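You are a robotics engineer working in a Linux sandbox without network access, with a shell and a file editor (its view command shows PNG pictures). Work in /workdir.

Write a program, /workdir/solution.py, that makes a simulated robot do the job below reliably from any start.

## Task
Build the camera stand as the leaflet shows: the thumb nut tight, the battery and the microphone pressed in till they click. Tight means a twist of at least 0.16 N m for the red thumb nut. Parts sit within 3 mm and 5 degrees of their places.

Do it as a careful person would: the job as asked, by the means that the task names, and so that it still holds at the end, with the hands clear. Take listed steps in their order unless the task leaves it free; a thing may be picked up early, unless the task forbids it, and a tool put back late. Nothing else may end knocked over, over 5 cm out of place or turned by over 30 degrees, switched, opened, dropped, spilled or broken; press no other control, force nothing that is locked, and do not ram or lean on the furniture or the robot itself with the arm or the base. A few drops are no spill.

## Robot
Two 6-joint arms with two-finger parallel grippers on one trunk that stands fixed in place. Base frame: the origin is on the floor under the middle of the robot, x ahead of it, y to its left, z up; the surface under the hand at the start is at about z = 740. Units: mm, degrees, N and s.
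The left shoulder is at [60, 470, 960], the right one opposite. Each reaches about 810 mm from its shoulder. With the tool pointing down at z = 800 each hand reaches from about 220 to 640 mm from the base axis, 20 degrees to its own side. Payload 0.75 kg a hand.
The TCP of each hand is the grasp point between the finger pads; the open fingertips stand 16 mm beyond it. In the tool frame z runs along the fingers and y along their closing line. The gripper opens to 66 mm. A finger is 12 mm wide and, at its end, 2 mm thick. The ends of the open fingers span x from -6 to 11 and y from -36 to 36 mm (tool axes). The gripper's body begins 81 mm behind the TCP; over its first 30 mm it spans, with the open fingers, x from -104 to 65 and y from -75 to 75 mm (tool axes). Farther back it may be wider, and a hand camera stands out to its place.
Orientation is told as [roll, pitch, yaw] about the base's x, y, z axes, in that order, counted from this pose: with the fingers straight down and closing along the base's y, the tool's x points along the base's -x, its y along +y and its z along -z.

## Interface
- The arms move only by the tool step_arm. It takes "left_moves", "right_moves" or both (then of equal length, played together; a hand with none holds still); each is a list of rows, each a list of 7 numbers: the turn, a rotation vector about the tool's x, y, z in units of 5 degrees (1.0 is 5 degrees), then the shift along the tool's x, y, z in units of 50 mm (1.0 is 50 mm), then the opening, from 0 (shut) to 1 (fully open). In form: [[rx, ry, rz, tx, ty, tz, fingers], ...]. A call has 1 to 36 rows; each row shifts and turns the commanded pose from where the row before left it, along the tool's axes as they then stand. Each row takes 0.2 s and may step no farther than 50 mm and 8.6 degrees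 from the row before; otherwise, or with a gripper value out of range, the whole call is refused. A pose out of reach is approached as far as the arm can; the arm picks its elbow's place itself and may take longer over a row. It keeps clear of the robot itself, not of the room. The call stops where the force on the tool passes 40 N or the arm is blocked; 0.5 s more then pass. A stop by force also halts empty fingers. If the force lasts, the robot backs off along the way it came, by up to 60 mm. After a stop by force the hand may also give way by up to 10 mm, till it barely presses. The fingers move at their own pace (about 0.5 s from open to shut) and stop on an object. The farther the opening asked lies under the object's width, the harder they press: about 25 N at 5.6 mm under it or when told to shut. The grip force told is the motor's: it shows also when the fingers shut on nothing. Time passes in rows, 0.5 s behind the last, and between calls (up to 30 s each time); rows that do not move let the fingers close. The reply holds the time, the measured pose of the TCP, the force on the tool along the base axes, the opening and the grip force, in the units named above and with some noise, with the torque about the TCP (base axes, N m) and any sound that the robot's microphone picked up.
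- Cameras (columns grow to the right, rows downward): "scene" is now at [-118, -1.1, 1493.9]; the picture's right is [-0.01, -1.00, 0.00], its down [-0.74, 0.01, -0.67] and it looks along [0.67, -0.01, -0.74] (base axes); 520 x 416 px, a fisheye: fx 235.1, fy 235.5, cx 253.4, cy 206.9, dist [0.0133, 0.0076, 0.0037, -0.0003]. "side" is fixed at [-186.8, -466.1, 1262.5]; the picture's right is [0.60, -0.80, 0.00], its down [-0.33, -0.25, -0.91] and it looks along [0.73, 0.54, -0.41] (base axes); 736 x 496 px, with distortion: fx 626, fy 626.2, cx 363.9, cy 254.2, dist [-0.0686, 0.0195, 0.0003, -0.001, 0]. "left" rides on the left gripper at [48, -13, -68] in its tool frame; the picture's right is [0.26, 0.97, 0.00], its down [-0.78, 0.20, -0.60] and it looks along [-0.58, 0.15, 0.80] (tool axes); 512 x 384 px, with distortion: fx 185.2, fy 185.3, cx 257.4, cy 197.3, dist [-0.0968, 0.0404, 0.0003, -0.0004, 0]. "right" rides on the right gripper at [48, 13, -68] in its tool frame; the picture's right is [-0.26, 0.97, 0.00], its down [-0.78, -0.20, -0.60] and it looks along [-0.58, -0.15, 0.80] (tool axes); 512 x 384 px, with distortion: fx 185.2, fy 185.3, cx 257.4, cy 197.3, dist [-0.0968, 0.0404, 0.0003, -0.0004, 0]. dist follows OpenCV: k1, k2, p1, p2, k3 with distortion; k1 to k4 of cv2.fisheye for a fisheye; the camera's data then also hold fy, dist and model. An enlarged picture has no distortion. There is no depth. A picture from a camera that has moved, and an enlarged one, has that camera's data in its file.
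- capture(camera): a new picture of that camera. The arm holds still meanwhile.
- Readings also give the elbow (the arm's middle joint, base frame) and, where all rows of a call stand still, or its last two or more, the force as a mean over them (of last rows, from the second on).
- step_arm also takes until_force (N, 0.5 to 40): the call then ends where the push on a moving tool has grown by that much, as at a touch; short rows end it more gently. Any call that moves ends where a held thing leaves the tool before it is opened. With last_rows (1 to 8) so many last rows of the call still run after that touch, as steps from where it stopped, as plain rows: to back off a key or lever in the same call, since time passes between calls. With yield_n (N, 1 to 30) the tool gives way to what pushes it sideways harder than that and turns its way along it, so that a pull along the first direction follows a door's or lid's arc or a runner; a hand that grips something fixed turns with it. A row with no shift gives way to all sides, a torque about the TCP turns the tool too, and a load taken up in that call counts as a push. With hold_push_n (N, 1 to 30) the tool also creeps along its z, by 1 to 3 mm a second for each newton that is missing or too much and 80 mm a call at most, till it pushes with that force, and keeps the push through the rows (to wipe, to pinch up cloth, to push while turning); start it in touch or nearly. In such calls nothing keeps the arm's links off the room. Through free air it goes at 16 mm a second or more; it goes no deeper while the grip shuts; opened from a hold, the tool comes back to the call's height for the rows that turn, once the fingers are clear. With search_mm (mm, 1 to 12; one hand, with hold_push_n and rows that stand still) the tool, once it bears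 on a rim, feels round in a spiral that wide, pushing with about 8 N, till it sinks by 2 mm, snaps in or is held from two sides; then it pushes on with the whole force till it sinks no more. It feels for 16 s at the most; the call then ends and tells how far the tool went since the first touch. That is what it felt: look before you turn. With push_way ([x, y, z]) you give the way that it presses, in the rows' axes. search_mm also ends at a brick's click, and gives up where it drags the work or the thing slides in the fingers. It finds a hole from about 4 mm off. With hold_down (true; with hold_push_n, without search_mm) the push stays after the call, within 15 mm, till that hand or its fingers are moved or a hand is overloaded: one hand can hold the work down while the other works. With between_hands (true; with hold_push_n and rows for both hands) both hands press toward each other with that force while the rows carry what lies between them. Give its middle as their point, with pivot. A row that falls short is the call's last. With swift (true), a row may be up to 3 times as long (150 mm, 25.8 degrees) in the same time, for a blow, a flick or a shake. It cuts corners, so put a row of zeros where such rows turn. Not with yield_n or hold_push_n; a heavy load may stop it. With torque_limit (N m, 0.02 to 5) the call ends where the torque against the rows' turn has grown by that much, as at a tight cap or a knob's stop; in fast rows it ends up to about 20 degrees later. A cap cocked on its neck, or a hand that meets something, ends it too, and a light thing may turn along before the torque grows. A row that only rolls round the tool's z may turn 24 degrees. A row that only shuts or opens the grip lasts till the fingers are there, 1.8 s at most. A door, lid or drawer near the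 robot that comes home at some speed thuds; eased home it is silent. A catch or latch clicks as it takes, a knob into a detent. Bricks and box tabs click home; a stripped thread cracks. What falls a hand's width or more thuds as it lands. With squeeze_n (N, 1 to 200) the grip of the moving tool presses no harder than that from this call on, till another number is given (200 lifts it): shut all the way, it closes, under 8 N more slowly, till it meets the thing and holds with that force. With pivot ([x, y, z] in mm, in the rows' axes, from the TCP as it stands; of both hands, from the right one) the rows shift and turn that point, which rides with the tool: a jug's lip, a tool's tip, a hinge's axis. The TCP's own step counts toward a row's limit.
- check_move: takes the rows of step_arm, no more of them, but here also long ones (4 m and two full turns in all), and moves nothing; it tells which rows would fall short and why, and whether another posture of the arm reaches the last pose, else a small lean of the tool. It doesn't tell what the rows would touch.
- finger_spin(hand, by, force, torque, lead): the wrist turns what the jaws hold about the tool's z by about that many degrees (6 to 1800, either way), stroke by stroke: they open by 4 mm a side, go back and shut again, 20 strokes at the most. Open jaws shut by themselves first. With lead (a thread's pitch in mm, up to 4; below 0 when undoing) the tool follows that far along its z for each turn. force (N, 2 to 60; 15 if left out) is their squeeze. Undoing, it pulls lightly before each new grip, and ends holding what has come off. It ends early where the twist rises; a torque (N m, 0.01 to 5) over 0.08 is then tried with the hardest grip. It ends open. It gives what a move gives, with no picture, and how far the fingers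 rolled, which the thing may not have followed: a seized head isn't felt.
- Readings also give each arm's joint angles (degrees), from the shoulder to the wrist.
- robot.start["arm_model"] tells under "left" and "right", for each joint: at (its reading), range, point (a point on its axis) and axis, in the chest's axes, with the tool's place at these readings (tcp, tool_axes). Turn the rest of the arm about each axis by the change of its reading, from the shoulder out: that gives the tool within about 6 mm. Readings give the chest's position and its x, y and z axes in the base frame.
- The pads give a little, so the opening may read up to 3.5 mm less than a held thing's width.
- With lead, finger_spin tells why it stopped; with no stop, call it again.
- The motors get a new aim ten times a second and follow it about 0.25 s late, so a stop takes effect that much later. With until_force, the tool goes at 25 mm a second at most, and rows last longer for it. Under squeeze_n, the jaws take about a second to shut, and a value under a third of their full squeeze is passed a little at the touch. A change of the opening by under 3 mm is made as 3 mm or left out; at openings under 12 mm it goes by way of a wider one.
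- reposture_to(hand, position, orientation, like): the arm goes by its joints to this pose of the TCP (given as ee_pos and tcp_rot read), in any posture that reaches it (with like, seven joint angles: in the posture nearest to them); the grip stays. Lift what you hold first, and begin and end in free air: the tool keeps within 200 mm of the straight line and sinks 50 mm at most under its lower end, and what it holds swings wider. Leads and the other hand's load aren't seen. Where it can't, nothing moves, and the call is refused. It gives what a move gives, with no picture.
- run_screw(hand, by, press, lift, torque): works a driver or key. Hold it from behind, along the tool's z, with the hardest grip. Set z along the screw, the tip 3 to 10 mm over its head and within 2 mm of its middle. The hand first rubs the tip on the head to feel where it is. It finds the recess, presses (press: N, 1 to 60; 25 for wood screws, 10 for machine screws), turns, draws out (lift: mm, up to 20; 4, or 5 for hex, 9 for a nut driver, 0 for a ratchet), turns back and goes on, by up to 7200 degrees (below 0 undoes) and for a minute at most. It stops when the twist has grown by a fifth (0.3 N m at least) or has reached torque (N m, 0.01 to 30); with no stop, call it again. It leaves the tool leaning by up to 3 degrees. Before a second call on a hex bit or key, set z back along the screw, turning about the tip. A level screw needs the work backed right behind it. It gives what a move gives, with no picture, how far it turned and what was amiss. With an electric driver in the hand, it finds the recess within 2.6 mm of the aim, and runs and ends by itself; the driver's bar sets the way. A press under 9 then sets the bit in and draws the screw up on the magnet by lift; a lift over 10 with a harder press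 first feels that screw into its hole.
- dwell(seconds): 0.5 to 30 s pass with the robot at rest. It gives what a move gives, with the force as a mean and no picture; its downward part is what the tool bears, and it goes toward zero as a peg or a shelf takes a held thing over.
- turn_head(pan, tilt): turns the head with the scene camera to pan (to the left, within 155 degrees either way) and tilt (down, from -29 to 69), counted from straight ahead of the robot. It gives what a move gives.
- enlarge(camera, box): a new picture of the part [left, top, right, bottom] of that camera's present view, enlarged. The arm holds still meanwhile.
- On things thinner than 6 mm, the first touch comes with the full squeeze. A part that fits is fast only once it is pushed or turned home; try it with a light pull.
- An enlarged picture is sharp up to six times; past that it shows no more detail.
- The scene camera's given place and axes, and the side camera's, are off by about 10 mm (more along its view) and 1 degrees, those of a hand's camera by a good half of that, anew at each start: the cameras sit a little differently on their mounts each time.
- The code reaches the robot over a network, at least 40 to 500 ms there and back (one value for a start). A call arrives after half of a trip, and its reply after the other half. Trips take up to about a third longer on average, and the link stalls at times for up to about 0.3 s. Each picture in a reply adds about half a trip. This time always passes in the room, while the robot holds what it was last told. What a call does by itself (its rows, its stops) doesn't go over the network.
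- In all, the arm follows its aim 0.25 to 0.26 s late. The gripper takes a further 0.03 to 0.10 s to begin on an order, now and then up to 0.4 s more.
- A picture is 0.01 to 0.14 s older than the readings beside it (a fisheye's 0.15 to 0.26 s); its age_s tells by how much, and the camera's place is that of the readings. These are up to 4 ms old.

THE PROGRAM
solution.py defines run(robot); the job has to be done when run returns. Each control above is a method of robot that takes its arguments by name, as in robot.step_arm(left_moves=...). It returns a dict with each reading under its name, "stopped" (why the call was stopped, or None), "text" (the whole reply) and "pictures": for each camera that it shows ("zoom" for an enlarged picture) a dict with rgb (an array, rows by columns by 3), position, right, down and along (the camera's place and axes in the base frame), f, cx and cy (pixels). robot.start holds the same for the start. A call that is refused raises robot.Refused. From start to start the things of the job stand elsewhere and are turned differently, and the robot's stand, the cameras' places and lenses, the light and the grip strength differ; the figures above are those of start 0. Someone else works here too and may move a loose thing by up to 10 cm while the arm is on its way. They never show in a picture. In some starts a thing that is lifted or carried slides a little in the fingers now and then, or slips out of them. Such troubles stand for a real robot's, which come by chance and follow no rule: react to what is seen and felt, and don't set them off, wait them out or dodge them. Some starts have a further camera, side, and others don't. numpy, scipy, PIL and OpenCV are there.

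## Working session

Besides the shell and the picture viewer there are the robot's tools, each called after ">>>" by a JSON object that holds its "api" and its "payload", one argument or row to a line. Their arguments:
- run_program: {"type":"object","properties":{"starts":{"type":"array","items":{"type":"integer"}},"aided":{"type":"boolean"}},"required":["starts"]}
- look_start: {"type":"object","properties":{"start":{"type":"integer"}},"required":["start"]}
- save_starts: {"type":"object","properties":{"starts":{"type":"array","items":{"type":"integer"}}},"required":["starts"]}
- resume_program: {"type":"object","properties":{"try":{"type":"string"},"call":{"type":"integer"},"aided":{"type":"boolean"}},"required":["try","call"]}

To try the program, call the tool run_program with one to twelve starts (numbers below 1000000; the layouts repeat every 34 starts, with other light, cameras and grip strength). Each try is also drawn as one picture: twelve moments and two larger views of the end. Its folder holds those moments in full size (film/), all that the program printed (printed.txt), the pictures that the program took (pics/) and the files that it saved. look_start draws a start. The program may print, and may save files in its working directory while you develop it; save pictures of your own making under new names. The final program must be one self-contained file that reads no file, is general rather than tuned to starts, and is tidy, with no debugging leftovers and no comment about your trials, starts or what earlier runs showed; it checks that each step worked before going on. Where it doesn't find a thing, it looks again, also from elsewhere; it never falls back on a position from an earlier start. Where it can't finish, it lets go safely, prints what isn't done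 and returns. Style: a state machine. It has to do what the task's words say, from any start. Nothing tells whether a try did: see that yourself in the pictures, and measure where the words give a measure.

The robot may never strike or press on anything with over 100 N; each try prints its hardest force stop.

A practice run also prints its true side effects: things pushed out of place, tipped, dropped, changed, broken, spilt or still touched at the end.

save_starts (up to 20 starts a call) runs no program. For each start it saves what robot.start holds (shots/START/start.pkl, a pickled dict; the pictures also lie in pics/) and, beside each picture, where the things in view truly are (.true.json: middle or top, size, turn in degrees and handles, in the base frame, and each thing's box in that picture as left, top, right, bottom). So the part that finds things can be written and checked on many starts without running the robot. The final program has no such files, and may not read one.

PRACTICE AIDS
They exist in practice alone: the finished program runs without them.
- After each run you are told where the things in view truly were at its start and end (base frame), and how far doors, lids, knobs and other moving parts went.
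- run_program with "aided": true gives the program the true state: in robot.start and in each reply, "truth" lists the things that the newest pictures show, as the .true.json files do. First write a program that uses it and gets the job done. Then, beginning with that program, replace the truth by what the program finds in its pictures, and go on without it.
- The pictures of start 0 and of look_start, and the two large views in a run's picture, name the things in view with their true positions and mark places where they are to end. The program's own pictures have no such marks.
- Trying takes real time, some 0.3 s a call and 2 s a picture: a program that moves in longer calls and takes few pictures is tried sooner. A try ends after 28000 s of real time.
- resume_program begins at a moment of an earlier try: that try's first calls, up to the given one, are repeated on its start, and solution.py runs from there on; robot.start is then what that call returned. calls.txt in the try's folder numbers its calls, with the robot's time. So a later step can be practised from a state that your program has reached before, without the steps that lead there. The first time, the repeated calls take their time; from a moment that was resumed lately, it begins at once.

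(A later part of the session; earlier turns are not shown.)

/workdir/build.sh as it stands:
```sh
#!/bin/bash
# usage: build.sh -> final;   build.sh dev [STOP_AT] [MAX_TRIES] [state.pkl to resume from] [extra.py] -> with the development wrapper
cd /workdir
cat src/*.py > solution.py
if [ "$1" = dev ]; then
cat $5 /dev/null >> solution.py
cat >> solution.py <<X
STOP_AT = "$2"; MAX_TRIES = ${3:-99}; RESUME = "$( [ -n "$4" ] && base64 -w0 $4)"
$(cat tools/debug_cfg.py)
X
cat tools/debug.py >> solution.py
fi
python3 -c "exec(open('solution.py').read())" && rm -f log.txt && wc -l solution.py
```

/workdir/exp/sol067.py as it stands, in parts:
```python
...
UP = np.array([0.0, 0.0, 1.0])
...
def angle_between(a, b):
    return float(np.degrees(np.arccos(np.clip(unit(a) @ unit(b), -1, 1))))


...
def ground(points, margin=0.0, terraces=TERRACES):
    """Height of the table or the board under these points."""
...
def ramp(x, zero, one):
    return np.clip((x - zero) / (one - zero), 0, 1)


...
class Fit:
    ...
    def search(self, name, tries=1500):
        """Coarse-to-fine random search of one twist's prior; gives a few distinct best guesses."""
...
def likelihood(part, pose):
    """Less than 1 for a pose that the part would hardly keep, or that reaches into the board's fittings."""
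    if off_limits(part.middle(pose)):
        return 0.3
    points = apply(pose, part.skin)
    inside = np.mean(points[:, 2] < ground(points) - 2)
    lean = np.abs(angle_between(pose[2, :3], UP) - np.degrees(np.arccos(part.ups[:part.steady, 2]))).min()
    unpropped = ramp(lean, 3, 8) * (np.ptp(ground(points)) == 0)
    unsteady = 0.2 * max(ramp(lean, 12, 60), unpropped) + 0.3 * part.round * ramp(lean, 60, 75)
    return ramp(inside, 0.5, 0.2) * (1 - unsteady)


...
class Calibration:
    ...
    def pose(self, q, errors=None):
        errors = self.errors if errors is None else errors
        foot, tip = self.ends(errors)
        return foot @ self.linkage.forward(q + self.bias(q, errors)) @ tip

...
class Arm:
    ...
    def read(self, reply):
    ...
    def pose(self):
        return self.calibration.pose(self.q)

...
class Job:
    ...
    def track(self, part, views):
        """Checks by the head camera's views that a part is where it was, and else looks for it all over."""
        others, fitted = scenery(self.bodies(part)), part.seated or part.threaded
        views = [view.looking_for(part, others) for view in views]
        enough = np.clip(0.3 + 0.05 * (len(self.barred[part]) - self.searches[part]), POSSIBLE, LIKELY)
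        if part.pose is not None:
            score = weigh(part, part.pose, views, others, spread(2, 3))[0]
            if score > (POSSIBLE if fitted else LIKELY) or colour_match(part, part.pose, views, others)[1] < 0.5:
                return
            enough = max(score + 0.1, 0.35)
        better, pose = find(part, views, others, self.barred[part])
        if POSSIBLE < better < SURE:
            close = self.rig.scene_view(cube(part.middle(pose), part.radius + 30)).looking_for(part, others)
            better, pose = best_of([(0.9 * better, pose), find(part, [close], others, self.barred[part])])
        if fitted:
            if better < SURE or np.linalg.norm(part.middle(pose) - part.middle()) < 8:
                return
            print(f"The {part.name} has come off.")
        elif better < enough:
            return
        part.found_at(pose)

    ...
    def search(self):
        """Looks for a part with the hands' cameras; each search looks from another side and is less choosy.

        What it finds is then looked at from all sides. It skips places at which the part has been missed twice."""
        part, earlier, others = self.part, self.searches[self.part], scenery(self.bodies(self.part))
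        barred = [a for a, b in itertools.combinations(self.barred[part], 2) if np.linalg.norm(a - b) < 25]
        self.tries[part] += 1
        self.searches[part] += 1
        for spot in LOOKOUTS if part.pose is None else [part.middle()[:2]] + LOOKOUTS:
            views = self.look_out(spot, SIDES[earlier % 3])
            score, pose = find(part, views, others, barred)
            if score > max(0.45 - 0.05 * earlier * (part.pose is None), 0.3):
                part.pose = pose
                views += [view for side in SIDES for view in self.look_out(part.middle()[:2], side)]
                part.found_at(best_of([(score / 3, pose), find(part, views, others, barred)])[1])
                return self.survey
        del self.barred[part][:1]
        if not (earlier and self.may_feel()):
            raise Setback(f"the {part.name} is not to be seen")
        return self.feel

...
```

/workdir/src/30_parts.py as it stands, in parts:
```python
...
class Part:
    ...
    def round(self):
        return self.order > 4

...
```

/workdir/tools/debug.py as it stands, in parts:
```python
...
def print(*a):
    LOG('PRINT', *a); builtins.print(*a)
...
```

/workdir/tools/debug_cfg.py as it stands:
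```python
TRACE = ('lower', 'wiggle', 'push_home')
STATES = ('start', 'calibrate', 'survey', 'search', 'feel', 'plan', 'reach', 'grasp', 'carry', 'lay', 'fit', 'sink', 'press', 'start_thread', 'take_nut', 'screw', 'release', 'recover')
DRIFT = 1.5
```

```bash
cd /workdir && sed -n 135,210p src/50_find.py; grep "leaflet" runs/068_start4035/log.txt | head -3; python3 - <<'X'
import cv2,numpy as np
a=cv2.imread('runs/068_start4035/o/091_survey.jpg'); b=cv2.imread('runs/068_start4035/o/128_weigh.jpg')
W=max(a.shape[1],b.shape[1]); cv2.imwrite('/tmp/a.png',np.vstack([np.pad(i,((0,0),(0,W-i.shape[1]),(0,0))) for i in (a,b)]))
X
```

```text
    return pose


def laid_flat(part, pose, eye):
    """The pose put right, if the part seems to lie on a steady side and on even ground; else None."""
    ups = np.concatenate([apply(T, part.ups[:part.steady]) for T in part.twins]) @ pose[:3, :3].T
    up = ups[np.argmax(ups[:, 2])]
    flat = grounded(part, twist(np.r_[0, 0, 0, log_rot(rot_between(up, UP))], part.middle(pose)) @ pose, eye)
    even = np.ptp(floor(apply(flat, part.skin))) == 0
    return flat if even and angle_between(up, UP) < 12 and gap(pose, flat)[0] < 20 else None


def print_on(pose, views, others):
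    """Above 0 if the views show print on the side of the battery that z points out of; below 0 if it is plain."""
    points = apply(pose, np.array(list(itertools.product(np.linspace(-24, 24, 97), np.linspace(-4, 4, 9), [26.2]))))
    marks = []
    for view in views:
        uv, slant = view.project(points), angle_between(pose[:3, 2], view.pose[:3, 3] - points.mean(0))
        image = cv2.blur(lookup(view.rgb, *uv.T).reshape(97, 9, 3).astype(np.float32), (3, 1))
        red, green, blue = cv2.morphologyEx(image, cv2.MORPH_CLOSE, np.ones((17, 1), np.uint8)).reshape(-1, 3).T
        seen = view.shows(uv) & view.unblocked(points, others) & (red > 1.15 * green) & (red > 1.5 * blue)
        seen = cv2.erode(seen.reshape(97, 9).astype(np.uint8), np.ones((7, 1), np.uint8)).ravel() > 0
        if seen.mean() > 0.5 and slant < 82:
            mark = np.percentile(1 - image[..., 0].ravel()[seen] / red[seen], 88) - INK
            marks.append(mark if mark > 0 else mark * ramp(slant, 82, 60))
    return np.mean(marks) if marks else 0.0


def read_label(part, views, others):
    """Turns the battery's pose about its long axis so that its z points out of the printed side.

    Its ink keeps what has been seen of the four sides."""
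    poses = np.array([part.pose @ twist(np.array([0, 0, 0, 90.0 * k, 0, 0]), part.anchor) for k in range(4)])
    for k, pose in enumerate(poses):
        mark = print_on(pose, views, others)
        part.ink[k] = 0.3 * part.ink[k] + mark if mark else 0.95 * part.ink[k]
    best = np.argmax(part.ink + 0.005 * np.round(poses[:, 2, 2]))
    part.pose, part.ink = poses[best], np.roll(part.ink, -best)


def weigh(part, pose, views, others, doubt):
    """Fits the part near pose; gives how well it then suits the pictures (0 to 1), and its pose."""
    views = [view for view in views if view.shows(view.project(apply(pose, part.dabs))).mean() > 0.2]
    body = Body(part.mesh, pose, ("part",))
    fit = Fit(views, [body] + others, {"part": doubt}, part.middle(pose), count=160).solve("part")
    colour, share = colour_match(part, body.pose, views, others)
    return np.mean(fit.matched(body)) * colour * min(1.0, share / 0.35), body.pose


def find(part, views, others, barred=()):
    """Looks for a part anywhere on the table; gives how well the best guess suits the pictures, and its pose."""
    def attempt(guess):
        turn, results = min(10.0, 400 / part.radius), []
        for lean in (turn, 1.0)[:1 + (likelihood(part, guess) == 1)]:
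            score, pose = weigh(part, guess, views, others, spread((4, 4, 3), (lean, lean, turn)))
            if views[0].nodes == ("scene",):
                pose = grounded(part, pose, views[0].pose[:3, 3])
            results.append((score * likelihood(part, pose), pose))
        return best_of(results)

    guesses = sorted((g for view in views for g in rough_guesses(part, view)), key=lambda g: -g[0])
    tried, (score, pose) = [], (0.0, None)
    for promise, guess in guesses:
        if len(tried) >= (8 if score > SURE else 30) or promise < (0.5 if score > SURE else 0.3) * guesses[0][0]:
            break
        near = [p for p in tried if np.linalg.norm(part.middle(p) - part.middle(guess)) < 20]
        alike = any(gap(part.nearest_twin(guess, p), p)[1] < 25 and gap(guess, p)[0] < 10 for p in near)
        if len(near) < 7 and not alike and all(np.linalg.norm(part.middle(guess) - spot) > 25 for spot in barred):
            tried.append(guess)
            score, pose = best_of([(score, pose), attempt(guess)])
    if pose is not None:
        score, pose = best_of([(score, pose), attempt(pose)])
    return score, pose


  16.2   22   leaflet#1 True [210.  -27.2   1.1] t0.3 y-6
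```

View /tmp/a.png

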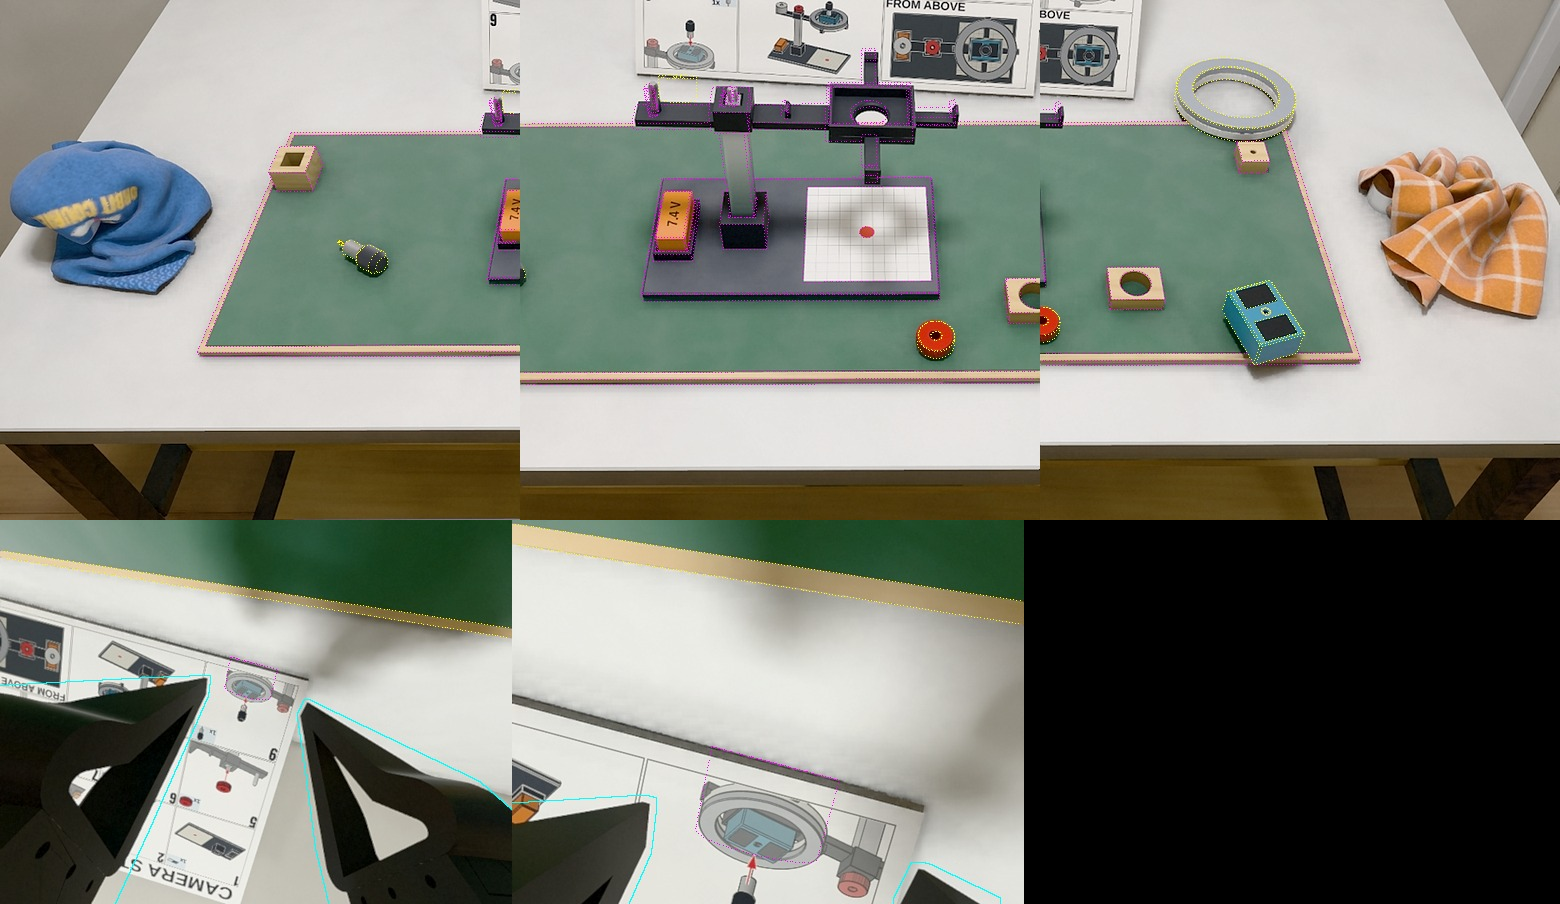

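```bash
cd /workdir && sed -n '/Part("microphone"/,+3p' src/30_parts.py; python3 - <<'X'
import re,glob,collections
T=collections.defaultdict(list)
for f in glob.glob('runs/0[3-6]*/log.txt'):
    L=open(f).read().split('\n'); last=None
    for i,l in enumerate(L):
        m=re.search(r'weigh#[1-9]\d* (thumb nut|counterweight|ring light|microphone) ([\d.]+) .* t([\d.]+) y',l)
        if m: last=(m[1],float(m[3]),f.split('/')[1])
        if '== grasp' in l and last and last[0] in l and any('== carry' in k for k in L[i+1:i+5]): T[last[0]].append((round(last[1]),last[2]))
for k,v in T.items():
    print(k,len(v),sorted(collections.Counter(5*round(t/5) for t,_ in v).items()))
    print('   ',[x for x in v if 17<x[0]<70])
X
```

```text
        Part("microphone", microphone_mesh(), BLACK, (0, 0, 46), 24, [X, (0.95, 0, -0.3), (0.75, 0, 0.66), Z], 1,
             [((0, 0, 44), Y, 24), ((0, 0, 51), Y, 24), ((0, 0, 24), Y, 16), ((0, 0, 4.5), Y, 3.4)],
             "camera", shift(0, 0, 29), 14, "click"),
    ]
thumb nut 134 [(0, 132), (5, 2)]
    []
counterweight 136 [(0, 113), (10, 1), (20, 18), (25, 4)]
    [(22, '066_start4078'), (20, '058_start3062'), (20, '055_start1978'), (18, '036_start158'), (23, '066_start4075'), (20, '055_start1025'), (20, '031_start6'), (20, '031_start6'), (22, '030_start32'), (23, '058_start3089'), (19, '054_start1059'), (19, '053_start1025'), (19, '054_start1025'), (24, '037_start165'), (20, '036_start144'), (20, '066_start4054'), (19, '066_start4051'), (19, '037_start178'), (18, '058_start3082'), (18, '054_start1042'), (24, '031_start29'), (19, '055_start1977')]
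ring light 79 [(0, 71), (5, 8)]
    []
microphone 95 [(0, 4), (45, 1), (50, 4), (90, 81), (100, 5)]
    [(46, '055_start1025'), (48, '054_start1059'), (48, '053_start1025'), (48, '066_start4051'), (48, '055_start1977')]
```

```bash
cd /workdir && python3 - <<'X'
def sub(p,old,new):
    s=open(p).read(); assert s.count(old)==1,old; open(p,'w').write(s.replace(old,new))
sub('src/50_find.py','''    lean = np.abs(angle_between(pose[2, :3], UP) - np.degrees(np.arccos(part.ups[:part.steady, 2]))).min()
    unpropped = ramp(lean, 3, 8) * (np.ptp(ground(points)) == 0)
    unsteady = 0.2 * max(ramp(lean, 12, 60), unpropped) + 0.3 * part.round * ramp(lean, 60, 75)
    return ramp(inside, 0.5, 0.2) * (1 - unsteady)
''','''    leans = np.abs(angle_between(pose[2, :3], UP) - np.degrees(np.arccos(part.ups[:, 2])))
    lean = leans[:part.steady].min()
    unpropped = ramp(lean, 3, 8) * (np.ptp(ground(points)) == 0)
    rolling = part.round * max(ramp(lean, 60, 75), ramp(leans.min(), 27, 35))
    return ramp(inside, 0.5, 0.2) * (1 - 0.2 * max(ramp(lean, 12, 60), unpropped) - 0.3 * rolling)
''')
sub('src/80_job.py','enough = max(score + 0.1, 0.35)','enough = max(score + 0.15, 0.35)')
sub('src/80_job.py','if score > max(0.45 - 0.05 * earlier * (part.pose is None), 0.3):','if score > max(0.45 - 0.05 * earlier, 0.3):')
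X
./build.sh && cp solution.py exp/sol069.py && md5sum solution.py && diff exp/sol067.py solution.py | grep -c '^>' ; awk 'length>120' solution.py | wc -l
```

```text
2581 solution.py
6c647e3affe5dfc0aafa087b30929d2d  solution.py
6
0
```

>>> {"api": "run_program", "payload": {
  "starts": [4035,4036,4037,4038,4039,4040,4041,4042,4043,4044,4045,4137]
}}

```text
start 4035: the program ran to its end; ended at 2742 s after 1122 calls; force stops 0; side effects: none; picture: runs/069_start4035/film.png
truly, at the start (base frame, mm): square column middle [598.0, 422.0, 836.0], turned -90.0 degrees; black arm middle [440.0, 520.0, 764.0], turned -89.0 degrees; steel counterweight middle [563.0, -416.0, 752.0], turned 23.0 degrees; ring light middle [703.0, -286.0, 755.0], turned 9.0 degrees; blue camera middle [392.0, -247.0, 770.0], turned 17.0 degrees; orange battery middle [723.0, 392.0, 753.0], turned -45.0 degrees; red thumb nut middle [495.0, -366.0, 747.0], turned 5.0 degrees; microphone middle [639.0, 14.0, 761.0], turned -64.0 degrees
truly, at the end (base frame, mm): square column middle [519.0, 103.0, 846.0], turned -90.0 degrees; black arm middle [518.0, 52.0, 916.0], turned -91.0 degrees; steel counterweight middle [521.0, 164.0, 921.0], turned 57.0 degrees; ring light middle [517.0, -7.0, 913.0], turned 29.0 degrees; blue camera middle [518.0, -8.0, 912.0], turned -91.0 degrees; orange battery middle [520.0, 166.0, 772.0], turned -90.0 degrees; red thumb nut middle [519.0, 102.0, 929.0], turned -172.0 degrees; microphone middle [636.0, 13.0, 761.0], turned -153.0 degrees
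Setback: the thumb nut has slid too far in the jaws.
No hand can bring the microphone to its place from where it seems to lie.
No hand can bring the microphone to its place from where it seems to lie.
No hand can bring the microphone to its place from where it seems to lie.
Setback: the microphone is not to be seen.
No hand can bring the microphone to its place from where it seems to lie.
No hand can bring the microphone to its place from where it seems to lie.
No hand can bring the microphone to its place from where it seems to lie.
Setback: the microphone is not to be seen.
No hand can bring the microphone to its place from where it seems to lie.
No hand can bring the microphone to its place from where it seems to lie.
Not done: the microphone is not fitted.

start 4036: the program ran to its end; ended at 1599 s after 752 calls; force stops 0; side effects: none; picture: runs/069_start4036/film.png
truly, at the start (base frame, mm): square column middle [548.0, 322.0, 836.0], turned -90.0 degrees; black arm middle [418.0, 286.0, 767.0], turned -90.0 degrees; steel counterweight middle [338.0, -226.0, 761.0], turned 83.0 degrees; ring light middle [542.0, -296.0, 758.0], turned 101.0 degrees; blue camera middle [272.0, -87.0, 761.0], turned -60.0 degrees; orange battery middle [315.0, 50.0, 760.0], turned 138.0 degrees; red thumb nut middle [428.0, -335.0, 756.0], turned 162.0 degrees; microphone middle [492.0, -469.0, 752.0], turned 12.0 degrees; steel foot middle [468.0, -37.0, 771.0], turned -90.0 degrees; project board middle [473.0, -40.0, 759.0], turned -90.0 degrees
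truly, at the end (base frame, mm): square column middle [469.0, 3.0, 846.0], turned -90.0 degrees; black arm middle [470.0, -48.0, 916.0], turned -89.0 degrees; steel counterweight middle [469.0, 64.0, 921.0], turned 23.0 degrees; ring light middle [471.0, -107.0, 913.0], turned -47.0 degrees; blue camera middle [472.0, -107.0, 912.0], turned 91.0 degrees; orange battery middle [468.0, 66.0, 772.0], turned -90.0 degrees; red thumb nut middle [470.0, 2.0, 929.0], turned 86.0 degrees; microphone middle [472.0, -109.0, 950.0], turned -80.0 degrees

start 4037: the program ran to its end; ended at 1646 s after 793 calls; force stops 0; side effects: none; picture: runs/069_start4037/film.png
truly, at the start (base frame, mm): square column middle [548.0, 472.0, 836.0], turned -90.0 degrees; black arm middle [368.0, 460.0, 767.0], turned -95.0 degrees; steel counterweight middle [454.0, -338.0, 752.0], turned 106.0 degrees; ring light middle [535.0, -115.0, 758.0], turned -90.0 degrees; blue camera middle [294.0, 100.0, 761.0], turned -66.0 degrees; orange battery middle [339.0, 214.0, 762.0], turned -160.0 degrees; red thumb nut middle [369.0, -184.0, 756.0], turned -147.0 degrees; microphone middle [597.0, -258.0, 761.0], turned -173.0 degrees; steel foot middle [468.0, 113.0, 771.0], turned -90.0 degrees; project board middle [473.0, 110.0, 759.0], turned -90.0 degrees
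truly, at the end (base frame, mm): square column middle [469.0, 154.0, 846.0], turned -90.0 degrees; black arm middle [469.0, 102.0, 916.0], turned -90.0 degrees; steel counterweight middle [469.0, 214.0, 921.0], turned 96.0 degrees; ring light middle [469.0, 43.0, 913.0], turned -143.0 degrees; blue camera middle [470.0, 43.0, 912.0], turned -90.0 degrees; orange battery middle [469.0, 217.0, 772.0], turned -90.0 degrees; red thumb nut middle [469.0, 152.0, 929.0], turned 160.0 degrees; microphone middle [470.0, 42.0, 950.0], turned -171.0 degrees
Setback: the counterweight has slid too far in the jaws.

start 4038: the program ran to its end; ended at 1422 s after 763 calls; force stops 0; side effects: none; picture: runs/069_start4038/film.png
truly, at the start (base frame, mm): square column middle [548.0, 522.0, 836.0], turned -90.0 degrees; black arm middle [424.0, 522.0, 767.0], turned -89.0 degrees; steel counterweight middle [289.0, -32.0, 752.0], turned -173.0 degrees; ring light middle [535.0, -65.0, 758.0], turned -90.0 degrees; blue camera middle [495.0, -196.0, 770.0], turned -173.0 degrees; orange battery middle [607.0, 523.0, 762.0], turned -90.0 degrees; red thumb nut middle [602.0, -219.0, 756.0], turned 180.0 degrees; microphone middle [487.0, -277.0, 752.0], turned -71.0 degrees; steel foot middle [468.0, 163.0, 771.0], turned -90.0 degrees; project board middle [473.0, 160.0, 759.0], turned -90.0 degrees
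truly, at the end (base frame, mm): square column middle [469.0, 204.0, 846.0], turned -90.0 degrees; black arm middle [469.0, 152.0, 916.0], turned -90.0 degrees; steel counterweight middle [469.0, 264.0, 921.0], turned 130.0 degrees; ring light middle [469.0, 93.0, 913.0], turned -99.0 degrees; blue camera middle [470.0, 93.0, 912.0], turned -90.0 degrees; orange battery middle [469.0, 267.0, 772.0], turned -90.0 degrees; red thumb nut middle [469.0, 202.0, 929.0], turned 67.0 degrees; microphone middle [470.0, 92.0, 950.0], turned -137.0 degrees

start 4039: the program ran to its end; ended at 1305 s after 681 calls; force stops 0; side effects: none; picture: runs/069_start4039/film.png
truly, at the start (base frame, mm): square column middle [548.0, 472.0, 836.0], turned -90.0 degrees; black arm middle [347.0, 477.0, 767.0], turned 90.0 degrees; steel counterweight middle [293.0, -72.0, 752.0], turned -12.0 degrees; ring light middle [535.0, -115.0, 758.0], turned -90.0 degrees; blue camera middle [300.0, 116.0, 761.0], turned 117.0 degrees; orange battery middle [586.0, 571.0, 753.0], turned -104.0 degrees; red thumb nut middle [502.0, -267.0, 756.0], turned -44.0 degrees; microphone middle [350.0, -132.0, 761.0], turned -134.0 degrees; steel foot middle [468.0, 113.0, 771.0], turned -90.0 degrees; project board middle [473.0, 110.0, 759.0], turned -90.0 degrees; leaflet middle [761.0, 139.0, 873.0], turned -94.0 degrees
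truly, at the end (base frame, mm): square column middle [468.0, 154.0, 846.0], turned -90.0 degrees; black arm middle [468.0, 102.0, 916.0], turned -90.0 degrees; steel counterweight middle [469.0, 214.0, 921.0], turned -53.0 degrees; ring light middle [469.0, 43.0, 913.0], turned -101.0 degrees; blue camera middle [468.0, 42.0, 912.0], turned -90.0 degrees; orange battery middle [468.0, 217.0, 772.0], turned -90.0 degrees; red thumb nut middle [468.0, 153.0, 929.0], turned 158.0 degrees; microphone middle [468.0, 41.0, 950.0], turned 151.0 degrees
Setback: no free way for the left arm.
Setback: no free way for the left arm.

start 4040: the program ran to its end; ended at 1420 s after 737 calls; force stops 0; side effects: none; picture: runs/069_start4040/film.png
truly, at the start (base frame, mm): square column middle [548.0, 522.0, 836.0], turned -90.0 degrees; black arm middle [471.0, 395.0, 767.0], turned 0.0 degrees; steel counterweight middle [532.0, -232.0, 761.0], turned 107.0 degrees; ring light middle [543.0, -83.0, 758.0], turned 25.0 degrees; blue camera middle [292.0, 219.0, 761.0], turned 173.0 degrees; orange battery middle [432.0, 548.0, 762.0], turned -117.0 degrees; red thumb nut middle [341.0, -205.0, 756.0], turned -122.0 degrees; microphone middle [304.0, -156.0, 752.0], turned 3.0 degrees; steel foot middle [468.0, 163.0, 771.0], turned -90.0 degrees; project board middle [473.0, 160.0, 759.0], turned -90.0 degrees
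truly, at the end (base frame, mm): square column middle [469.0, 204.0, 846.0], turned -90.0 degrees; black arm middle [470.0, 152.0, 916.0], turned -90.0 degrees; steel counterweight middle [469.0, 264.0, 921.0], turned 172.0 degrees; ring light middle [470.0, 93.0, 913.0], turned -24.0 degrees; blue camera middle [470.0, 93.0, 912.0], turned 91.0 degrees; orange battery middle [469.0, 267.0, 772.0], turned 90.0 degrees; red thumb nut middle [469.0, 202.0, 929.0], turned 84.0 degrees; microphone middle [470.0, 92.0, 950.0], turned -167.0 degrees
Setback: the thumb nut is not where it was.

start 4041: the program ran to its end; ended at 1729 s after 810 calls; force stops 0; side effects: none; picture: runs/069_start4041/film.png
truly, at the start (base frame, mm): square column middle [548.0, 422.0, 836.0], turned -90.0 degrees; black arm middle [471.0, 295.0, 767.0], turned 0.0 degrees; steel counterweight middle [397.0, -343.0, 759.0], turned 8.0 degrees; ring light middle [562.0, -148.0, 758.0], turned -5.0 degrees; blue camera middle [535.0, -372.0, 761.0], turned -66.0 degrees; orange battery middle [617.0, 426.0, 762.0], turned 64.0 degrees; red thumb nut middle [308.0, -119.0, 747.0], turned -6.0 degrees; microphone middle [292.0, -305.0, 752.0], turned 119.0 degrees; steel foot middle [468.0, 63.0, 771.0], turned -90.0 degrees; project board middle [473.0, 60.0, 759.0], turned -90.0 degrees
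truly, at the end (base frame, mm): square column middle [469.0, 104.0, 846.0], turned 90.0 degrees; black arm middle [470.0, 52.0, 916.0], turned -89.0 degrees; steel counterweight middle [469.0, 164.0, 921.0], turned 26.0 degrees; ring light middle [470.0, -7.0, 913.0], turned -17.0 degrees; blue camera middle [471.0, -7.0, 912.0], turned 91.0 degrees; orange battery middle [468.0, 167.0, 772.0], turned 90.0 degrees; red thumb nut middle [470.0, 103.0, 929.0], turned 105.0 degrees; microphone middle [472.0, -8.0, 950.0], turned -82.0 degrees
Setback: the right arm was stopped: stopped in row 8 (right hand): the held thing left the tool; the commanded pose is now the measured one.
Setback: the right arm was stopped: stopped in row 8 (right hand): the held thing left the tool; the commanded pose is now the measured one.
Setback: the camera is not where it was.

start 4042: the program ran to its end; ended at 1385 s after 724 calls; force stops 0; side effects: none; picture: runs/069_start4042/film.png
truly, at the start (base frame, mm): square column middle [548.0, 472.0, 836.0], turned -90.0 degrees; black arm middle [348.0, 438.0, 767.0], turned -100.0 degrees; steel counterweight middle [311.0, -113.0, 758.0], turned -107.0 degrees; ring light middle [535.0, -115.0, 758.0], turned -90.0 degrees; blue camera middle [497.0, -230.0, 770.0], turned -179.0 degrees; orange battery middle [606.0, 224.0, 762.0], turned -45.0 degrees; red thumb nut middle [402.0, -167.0, 756.0], turned 11.0 degrees; microphone middle [643.0, -214.0, 752.0], turned -9.0 degrees; steel foot middle [468.0, 113.0, 771.0], turned -90.0 degrees; project board middle [473.0, 110.0, 759.0], turned -90.0 degrees
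truly, at the end (base frame, mm): square column middle [469.0, 154.0, 846.0], turned -90.0 degrees; black arm middle [470.0, 102.0, 916.0], turned -89.0 degrees; steel counterweight middle [469.0, 214.0, 921.0], turned -75.0 degrees; ring light middle [471.0, 43.0, 913.0], turned -93.0 degrees; blue camera middle [472.0, 43.0, 913.0], turned -89.0 degrees; orange battery middle [469.0, 217.0, 772.0], turned -90.0 degrees; red thumb nut middle [470.0, 152.0, 929.0], turned -15.0 degrees; microphone middle [472.0, 42.0, 950.0], turned -72.0 degrees

start 4043: the program ran to its end; ended at 1641 s after 735 calls; force stops 0; side effects: none; picture: runs/069_start4043/film.png
truly, at the start (base frame, mm): square column middle [498.0, 372.0, 836.0], turned -90.0 degrees; black arm middle [421.0, 245.0, 767.0], turned 0.0 degrees; steel counterweight middle [314.0, -442.0, 752.0], turned -31.0 degrees; ring light middle [485.0, -215.0, 758.0], turned -90.0 degrees; blue camera middle [598.0, -357.0, 761.0], turned 117.0 degrees; orange battery middle [577.0, 360.0, 761.0], turned 64.0 degrees; red thumb nut middle [369.0, -331.0, 756.0], turned -45.0 degrees; microphone middle [309.0, -196.0, 761.0], turned -62.0 degrees; steel foot middle [418.0, 13.0, 771.0], turned -90.0 degrees; project board middle [423.0, 10.0, 759.0], turned -90.0 degrees; leaflet middle [731.0, -16.0, 873.0], turned -101.0 degrees
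truly, at the end (base frame, mm): square column middle [419.0, 54.0, 846.0], turned 0.0 degrees; black arm middle [420.0, 2.0, 916.0], turned -89.0 degrees; steel counterweight middle [418.0, 114.0, 921.0], turned -73.0 degrees; ring light middle [421.0, -58.0, 913.0], turned 87.0 degrees; blue camera middle [421.0, -57.0, 912.0], turned -89.0 degrees; orange battery middle [418.0, 117.0, 772.0], turned 90.0 degrees; red thumb nut middle [419.0, 52.0, 929.0], turned 81.0 degrees; microphone middle [421.0, -58.0, 950.0], turned -101.0 degrees
Setback: the battery is not where it was.

start 4044: the program ran to its end; ended at 2087 s after 808 calls; force stops 0; side effects: none; picture: runs/069_start4044/film.png
truly, at the start (base frame, mm): square column middle [548.0, 422.0, 836.0], turned -90.0 degrees; black arm middle [471.0, 295.0, 767.0], turned 0.0 degrees; steel counterweight middle [626.0, -336.0, 759.0], turned 174.0 degrees; ring light middle [535.0, -165.0, 758.0], turned -90.0 degrees; blue camera middle [365.0, -307.0, 770.0], turned -14.0 degrees; orange battery middle [294.0, 412.0, 753.0], turned -178.0 degrees; red thumb nut middle [292.0, -167.0, 747.0], turned 63.0 degrees; microphone middle [418.0, -193.0, 761.0], turned 59.0 degrees; steel foot middle [468.0, 63.0, 771.0], turned -90.0 degrees; project board middle [473.0, 60.0, 759.0], turned -90.0 degrees
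truly, at the end (base frame, mm): square column middle [469.0, 103.0, 846.0], turned 0.0 degrees; black arm middle [470.0, 51.0, 916.0], turned -90.0 degrees; steel counterweight middle [469.0, 163.0, 921.0], turned -126.0 degrees; ring light middle [471.0, -8.0, 913.0], turned -11.0 degrees; blue camera middle [471.0, -8.0, 912.0], turned -89.0 degrees; orange battery middle [469.0, 166.0, 772.0], turned 90.0 degrees; red thumb nut middle [469.0, 102.0, 929.0], turned 141.0 degrees; microphone middle [471.0, -9.0, 950.0], turned -12.0 degrees
Setback: the right arm was stopped: stopped in row 12 (right hand): the held thing left the tool; the commanded pose is now the measured one.

start 4045: the program ran to its end; ended at 1652 s after 853 calls; force stops 0; side effects: none; picture: runs/069_start4045/film.png
truly, at the start (base frame, mm): square column middle [648.0, 472.0, 836.0], turned -90.0 degrees; black arm middle [571.0, 345.0, 767.0], turned 0.0 degrees; steel counterweight middle [425.0, -22.0, 761.0], turned -50.0 degrees; ring light middle [683.0, -112.0, 758.0], turned -7.0 degrees; blue camera middle [600.0, -235.0, 770.0], turned -73.0 degrees; orange battery middle [439.0, 496.0, 762.0], turned 110.0 degrees; red thumb nut middle [397.0, -174.0, 747.0], turned 178.0 degrees; microphone middle [517.0, -291.0, 761.0], turned 138.0 degrees; steel foot middle [568.0, 113.0, 771.0], turned -90.0 degrees; project board middle [573.0, 110.0, 759.0], turned -90.0 degrees
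truly, at the end (base frame, mm): square column middle [568.0, 154.0, 846.0], turned -90.0 degrees; black arm middle [569.0, 102.0, 916.0], turned -90.0 degrees; steel counterweight middle [568.0, 215.0, 921.0], turned -62.0 degrees; ring light middle [569.0, 43.0, 913.0], turned 11.0 degrees; blue camera middle [569.0, 42.0, 912.0], turned -89.0 degrees; orange battery middle [568.0, 217.0, 772.0], turned 90.0 degrees; red thumb nut middle [568.0, 153.0, 929.0], turned -94.0 degrees; microphone middle [569.0, 41.0, 950.0], turned 179.0 degrees
Setback: the right arm was stopped: stopped in row 10 (right hand): the held thing left the tool; the commanded pose is now the measured one.
Setback: the right arm was stopped: stopped in row 7 (right hand): the held thing left the tool; the commanded pose is now the measured one.

start 4137: the program ran to its end; ended at 2392 s after 1045 calls; force stops 0; side effects: none; picture: runs/069_start4137/film.png
truly, at the start (base frame, mm): square column middle [598.0, 422.0, 836.0], turned -90.0 degrees; black arm middle [440.0, 520.0, 764.0], turned -89.0 degrees; steel counterweight middle [563.0, -416.0, 752.0], turned 23.0 degrees; ring light middle [703.0, -286.0, 755.0], turned 9.0 degrees; blue camera middle [392.0, -247.0, 770.0], turned 17.0 degrees; orange battery middle [723.0, 392.0, 753.0], turned -45.0 degrees; red thumb nut middle [495.0, -366.0, 747.0], turned 5.0 degrees; microphone middle [639.0, 14.0, 761.0], turned -64.0 degrees; steel foot middle [518.0, 63.0, 771.0], turned -90.0 degrees; project board middle [523.0, 60.0, 759.0], turned -90.0 degrees
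truly, at the end (base frame, mm): square column middle [520.0, 103.0, 846.0], turned -90.0 degrees; black arm middle [520.0, 51.0, 916.0], turned -90.0 degrees; steel counterweight middle [521.0, 163.0, 921.0], turned 60.0 degrees; ring light middle [520.0, -9.0, 913.0], turned 45.0 degrees; blue camera middle [520.0, -9.0, 913.0], turned -90.0 degrees; orange battery middle [521.0, 166.0, 772.0], turned -90.0 degrees; red thumb nut middle [520.0, 102.0, 929.0], turned 171.0 degrees; microphone middle [520.0, -10.0, 950.0], turned 158.0 degrees
No hand can bring the counterweight to its place from where it seems to lie.
Setback: the counterweight is not to be seen.
No hand can bring the counterweight to its place from where it seems to lie.
```

```bash
cd /workdir; grep -n "microphone" runs/068_start4035/log.txt | head -12 | cut -c1-200; python3 - <<'X'
import cv2,glob,numpy as np
fs=sorted(glob.glob('runs/069_start4035/film/*.png')); print([f.split('/')[-1] for f in fs])
ims=[cv2.resize(cv2.imread(f)[110:290,130:390],None,fx=1.5,fy=1.5,interpolation=cv2.INTER_CUBIC) for f in fs]
cv2.imwrite('/tmp/a.png',np.vstack([np.hstack(ims[k:k+4]) for k in (0,4,8)]))
X
./build.sh dev column
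```

```text
29:  85.0  117   find microphone 0.43 [128.5 -72.   20.7] t89.7 y-58
30:  85.0  133   find microphone 0.46 [128.2 -73.3  20.8] t89.8 y-56
38:  85.0  172   move microphone left cost 12.5  w 24.0 RELAY [-27.  289.8  21. ] t90.0 y150 tilts 38 35 [ 36.  67.  42.   8.  32. 144.] [ 39.  39.  98. -42.  55. -51.]
39:  85.0  172 == reach microphone call 16
41: 160.2  187   weigh#20 microphone 0.57 [128.4 -71.8  22.4] t89.1 y-92 moved 2.3 1.4
43: 160.2  187   weigh#22 microphone 0.56 [129.1 -72.4  21. ] t90.0 y-77 moved 0.0 0.0
45: 166.2  192   weigh#24 microphone 0.58 [128.9 -72.6  21.3] t89.2 y-66 moved 0.4 0.8
47: 166.2  192   weigh#26 microphone 0.58 [129.2 -72.8  20.9] t89.8 y-62 moved 0.0 0.0
50: 176.0  197 == grasp microphone call 26
52: 181.9  201 == carry microphone call 29
55: 197.6  215 == lay microphone call 31
58: 215.6  231 == survey microphone call 43
['00_0s.png', '01_65s.png', '02_168s.png', '03_271s.png', '04_423s.png', '05_667s.png', '06_922s.png', '07_1197s.png', '08_1491s.png', '09_1844s.png', '10_2289s.png', '11_2742s.png']
2789 solution.py
```

View /tmp/a.png

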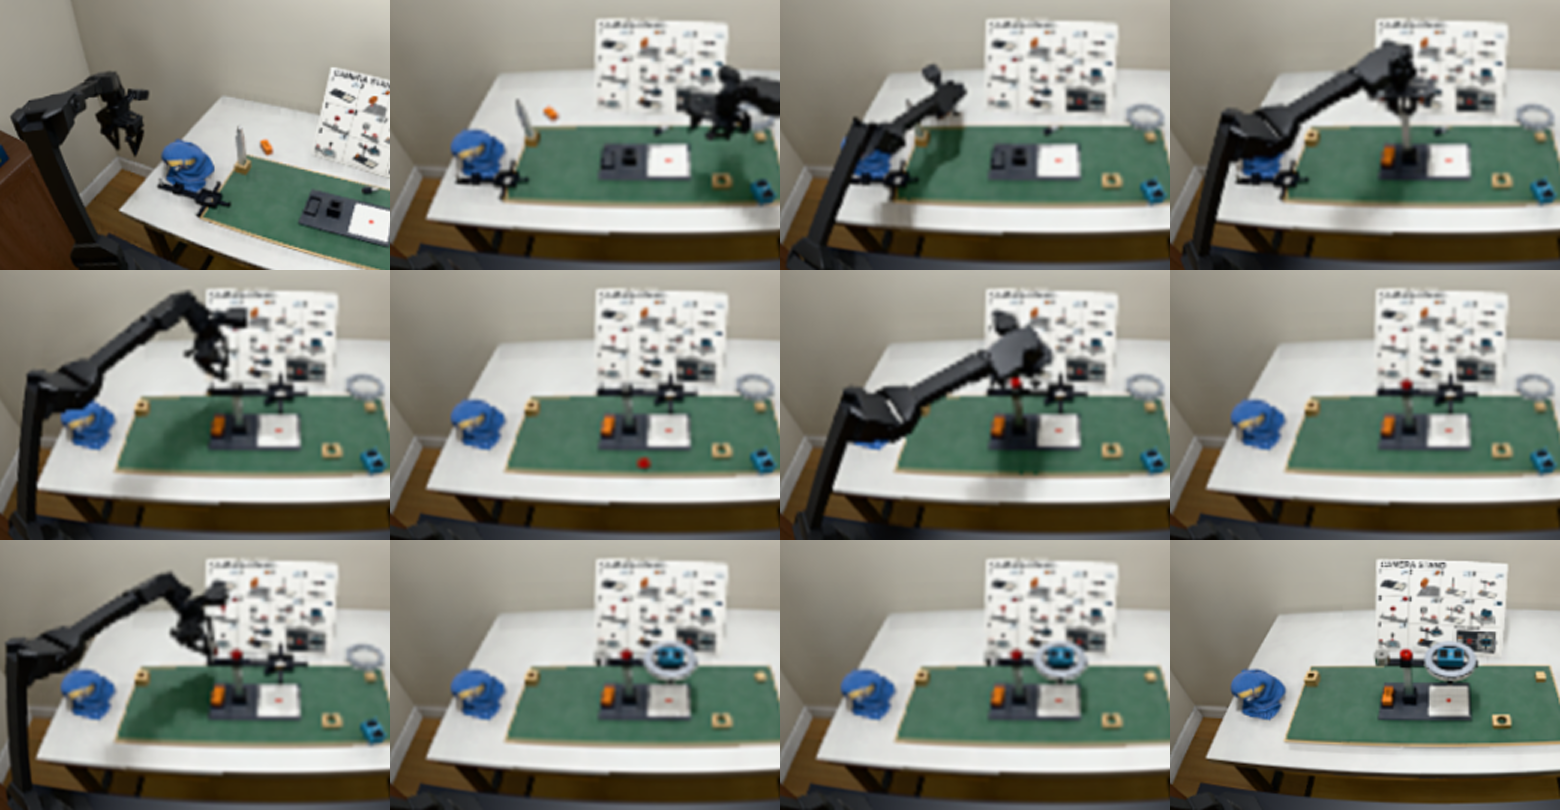

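>>> {"api": "run_program", "payload": {
  "starts": [4035]
}}

```text
start 4035: the program ran to its end; ended at 447 s after 184 calls; force stops 0; side effects: none; picture: runs/070_start4035/film.png
truly, at the start (base frame, mm): square column middle [598.0, 422.0, 836.0], turned -90.0 degrees; black arm middle [440.0, 520.0, 764.0], turned -89.0 degrees; steel counterweight middle [563.0, -416.0, 752.0], turned 23.0 degrees; ring light middle [703.0, -286.0, 755.0], turned 9.0 degrees; blue camera middle [392.0, -247.0, 770.0], turned 17.0 degrees; orange battery middle [723.0, 392.0, 753.0], turned -45.0 degrees; red thumb nut middle [495.0, -366.0, 747.0], turned 5.0 degrees; microphone middle [639.0, 14.0, 761.0], turned -64.0 degrees
truly, at the end (base frame, mm): square column middle [598.0, 422.0, 836.0], turned -90.0 degrees; black arm middle [440.0, 520.0, 764.0], turned -89.0 degrees; steel counterweight middle [563.0, -416.0, 752.0], turned 23.0 degrees; ring light middle [703.0, -286.0, 755.0], turned 9.0 degrees; blue camera middle [392.0, -247.0, 770.0], turned 17.0 degrees; orange battery middle [518.0, 167.0, 772.0], turned 90.0 degrees; red thumb nut middle [495.0, -366.0, 747.0], turned 5.0 degrees; microphone middle [478.0, 326.0, 761.0], turned 151.0 degrees
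Setback: the battery has slid too far in the jaws.
seated ['foot', 'batt'] tries [0, 3, 0, 0, 0, 0, 0, 0, 0] real 383
```

```bash
cd /workdir && grep -n "microphone" runs/070_start4035/log.txt | head -6 | cut -c1-200; grep -h "move microphone.*RELAY" runs/0[3-7]*/log.txt | awk '$1<400' | cut -c1-175; ls runs/069_start4035/pics | head -40 | tr '\n' ' '; sed -n 1,62p runs/069_start4035/calls.txt | awk '{printf "%s:%s:%s ", $1,$2,substr($4,1,4)}'; ls runs/070_start4035/s
```

```text
29:  84.8   79   find microphone 0.43 [128.3 -72.1  20.7] t89.7 y-55
30:  84.8   94   find microphone 0.46 [128.3 -73.3  20.8] t89.8 y-59
38:  84.8  125   move microphone left cost 12.5  w 24.0 RELAY [-27.  289.8  21. ] t90.0 y150 tilts 38 35 [ 36.  67.  42.   8.  32. 145.] [ 39.  39.  98. -42.  55. -51.]
39:  84.8  125 == reach microphone call 16
41: 158.6  139   weigh#20 microphone 0.56 [128.5 -72.   22.4] t89.3 y-72 moved 2.1 1.0
43: 158.6  139   weigh#22 microphone 0.55 [129.1 -72.4  21. ] t90.0 y131 moved 0.0 0.0
 138.0  668   move microphone right cost 9.4  w 24.0 RELAY [  90. -144.   21.] t90.0 y90 tilts 40 40 [ 30.  65.  46.  35.  40. -57.] [  17.   55.   68.   48.   56. -102.]
  95.7  486   move microphone left cost 14.8 snug w 24.0 RELAY [-30.2 243.   21. ] t90.0 y47 tilts 40 40 [ 34.  67.  41.  26.  35. 142.] [ 45.  34. 114. -68.  41. -45.]
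  87.0  435   move microphone right cost 11.9  w 3.4 RELAY [ -30. -254.   21.] t90.0 y0 tilts 32 20 [35. 64. 45.  3. 42. 72.] [ 36.  43.  83. -15.  71. 136.]
  91.6  135   move microphone right cost 9.3  w 16.0 RELAY [ -60. -294.   21.] t90.0 y90 tilts 35 35 [ 43.  65.  46. -35.  48.  58.] [ 36.  47.  82. -32.  76. 137.]
  94.4  288   move microphone right cost 9.3  w 16.0 RELAY [ -60. -294.   21.] t90.0 y90 tilts 35 35 [ 43.  64.  46. -35.  48.  59.] [ 36.  47.  82. -32.  75. 137.]
  85.0  172   move microphone left cost 12.5  w 24.0 RELAY [-27.  289.8  21. ] t90.0 y150 tilts 38 35 [ 36.  67.  42.   8.  32. 144.] [ 39.  39.  98. -42.  55. -51.]
  86.0  173   move microphone left cost 12.8  w 24.0 RELAY [-50.2 233.   21. ] t90.0 y120 tilts 37 35 [ 37.  68.  39.   6.  35. 148.] [ 46.  31. 115. -59.  39. -53.]
  88.0  188   move microphone left cost 14.1 snug w 24.0 RELAY [-37.  259.8  21. ] t90.0 y150 tilts 38 40 [ 37.  66.  41.   8.  33. -31.] [ 44.  42.  94. -45.  62. 135.]
 212.8  282   move microphone left cost 12.3  w 24.0 RELAY [-17.  309.8  21. ] t90.0 y150 tilts 33 45 [ 36.  67.  38.   5.  39. 150.] [ 39.  43.  97. -53.  61. -42.]
 304.1  344   move microphone left cost 12.4  w 24.0 RELAY [-60. 174.  21.] t90.0 y-0 tilts 37 35 [ 36.  67.  41.  10.  34. 145.] [  9.  35. 108.  53.  43.  59.]
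  84.8  125   move microphone left cost 12.5  w 24.0 RELAY [-27.  289.8  21. ] t90.0 y150 tilts 38 35 [ 36.  67.  42.   8.  32. 145.] [ 39.  39.  98. -42.  55. -51.]
000_left.json 000_left.png 000_right.json 000_right.png 000_scene.json 000_scene.png 000_side.json 000_side.png 008_scene.json 008_scene.png 009_zoom.json 009_zoom.png 010_zoom.json 010_zoom.png 011_zoom.json 011_zoom.png 012_zoom.json 012_zoom.png 013_zoom.json 013_zoom.png 016_zoom.json 016_zoom.png 017_zoom.json 017_zoom.png 019_zoom.json 019_zoom.png 020_zoom.json 020_zoom.png 023_zoom.json 023_zoom.png 024_zoom.json 024_zoom.png 031_zoom.json 031_zoom.png 032_zoom.json 032_zoom.png 035_zoom.json 035_zoom.png 036_zoom.json 036_zoom.png 1:4.5:repo 2:7.5:step 3:8.4:repo 4:14.3:step 5:15.6:turn 6:15.8:capt 7:16.0:enla 8:16.5:enla 9:16.8:enla 10:17.0:enla 11:18.0:enla 12:27.4:step 13:27.5:enla 14:27.7:enla 15:31.8:step 16:32.0:enla 17:32.2:enla 18:38.7:step 19:38.9:enla 20:39.1:enla 21:49.2:step 22:50.9:step 23:59.0:step 24:60.6:step 25:60.8:enla 26:61.0:enla 27:65.3:step 28:65.4:enla 29:65.6:enla 30:72.2:step 31:72.3:enla 32:72.6:enla 33:82.6:step 34:85.8:step 35:86.0:enla 36:86.2:enla 37:86.4:enla 38:116.6:enla 39:131.9:enla 40:135.8:enla 41:140.6:repo 42:148.7:step 43:152.1:step 44:152.2:enla 45:152.5:enla 46:156.4:step 47:157.9:step 48:159.4:step 49:159.5:enla 50:159.7:enla 51:163.1:step 52:164.5:step 53:166.0:step 54:168.1:step 55:170.3:step 56:177.2:step 57:177.3:enla 58:177.6:enla 59:177.8:enla 60:180.6:step 61:182.4:step 62:183.9:step 0040_plan_batt.pkl
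0081_plan_batt.pkl
0126_plan_batt.pkl
0151_fit_batt.pkl
0168_press_batt.pkl
```

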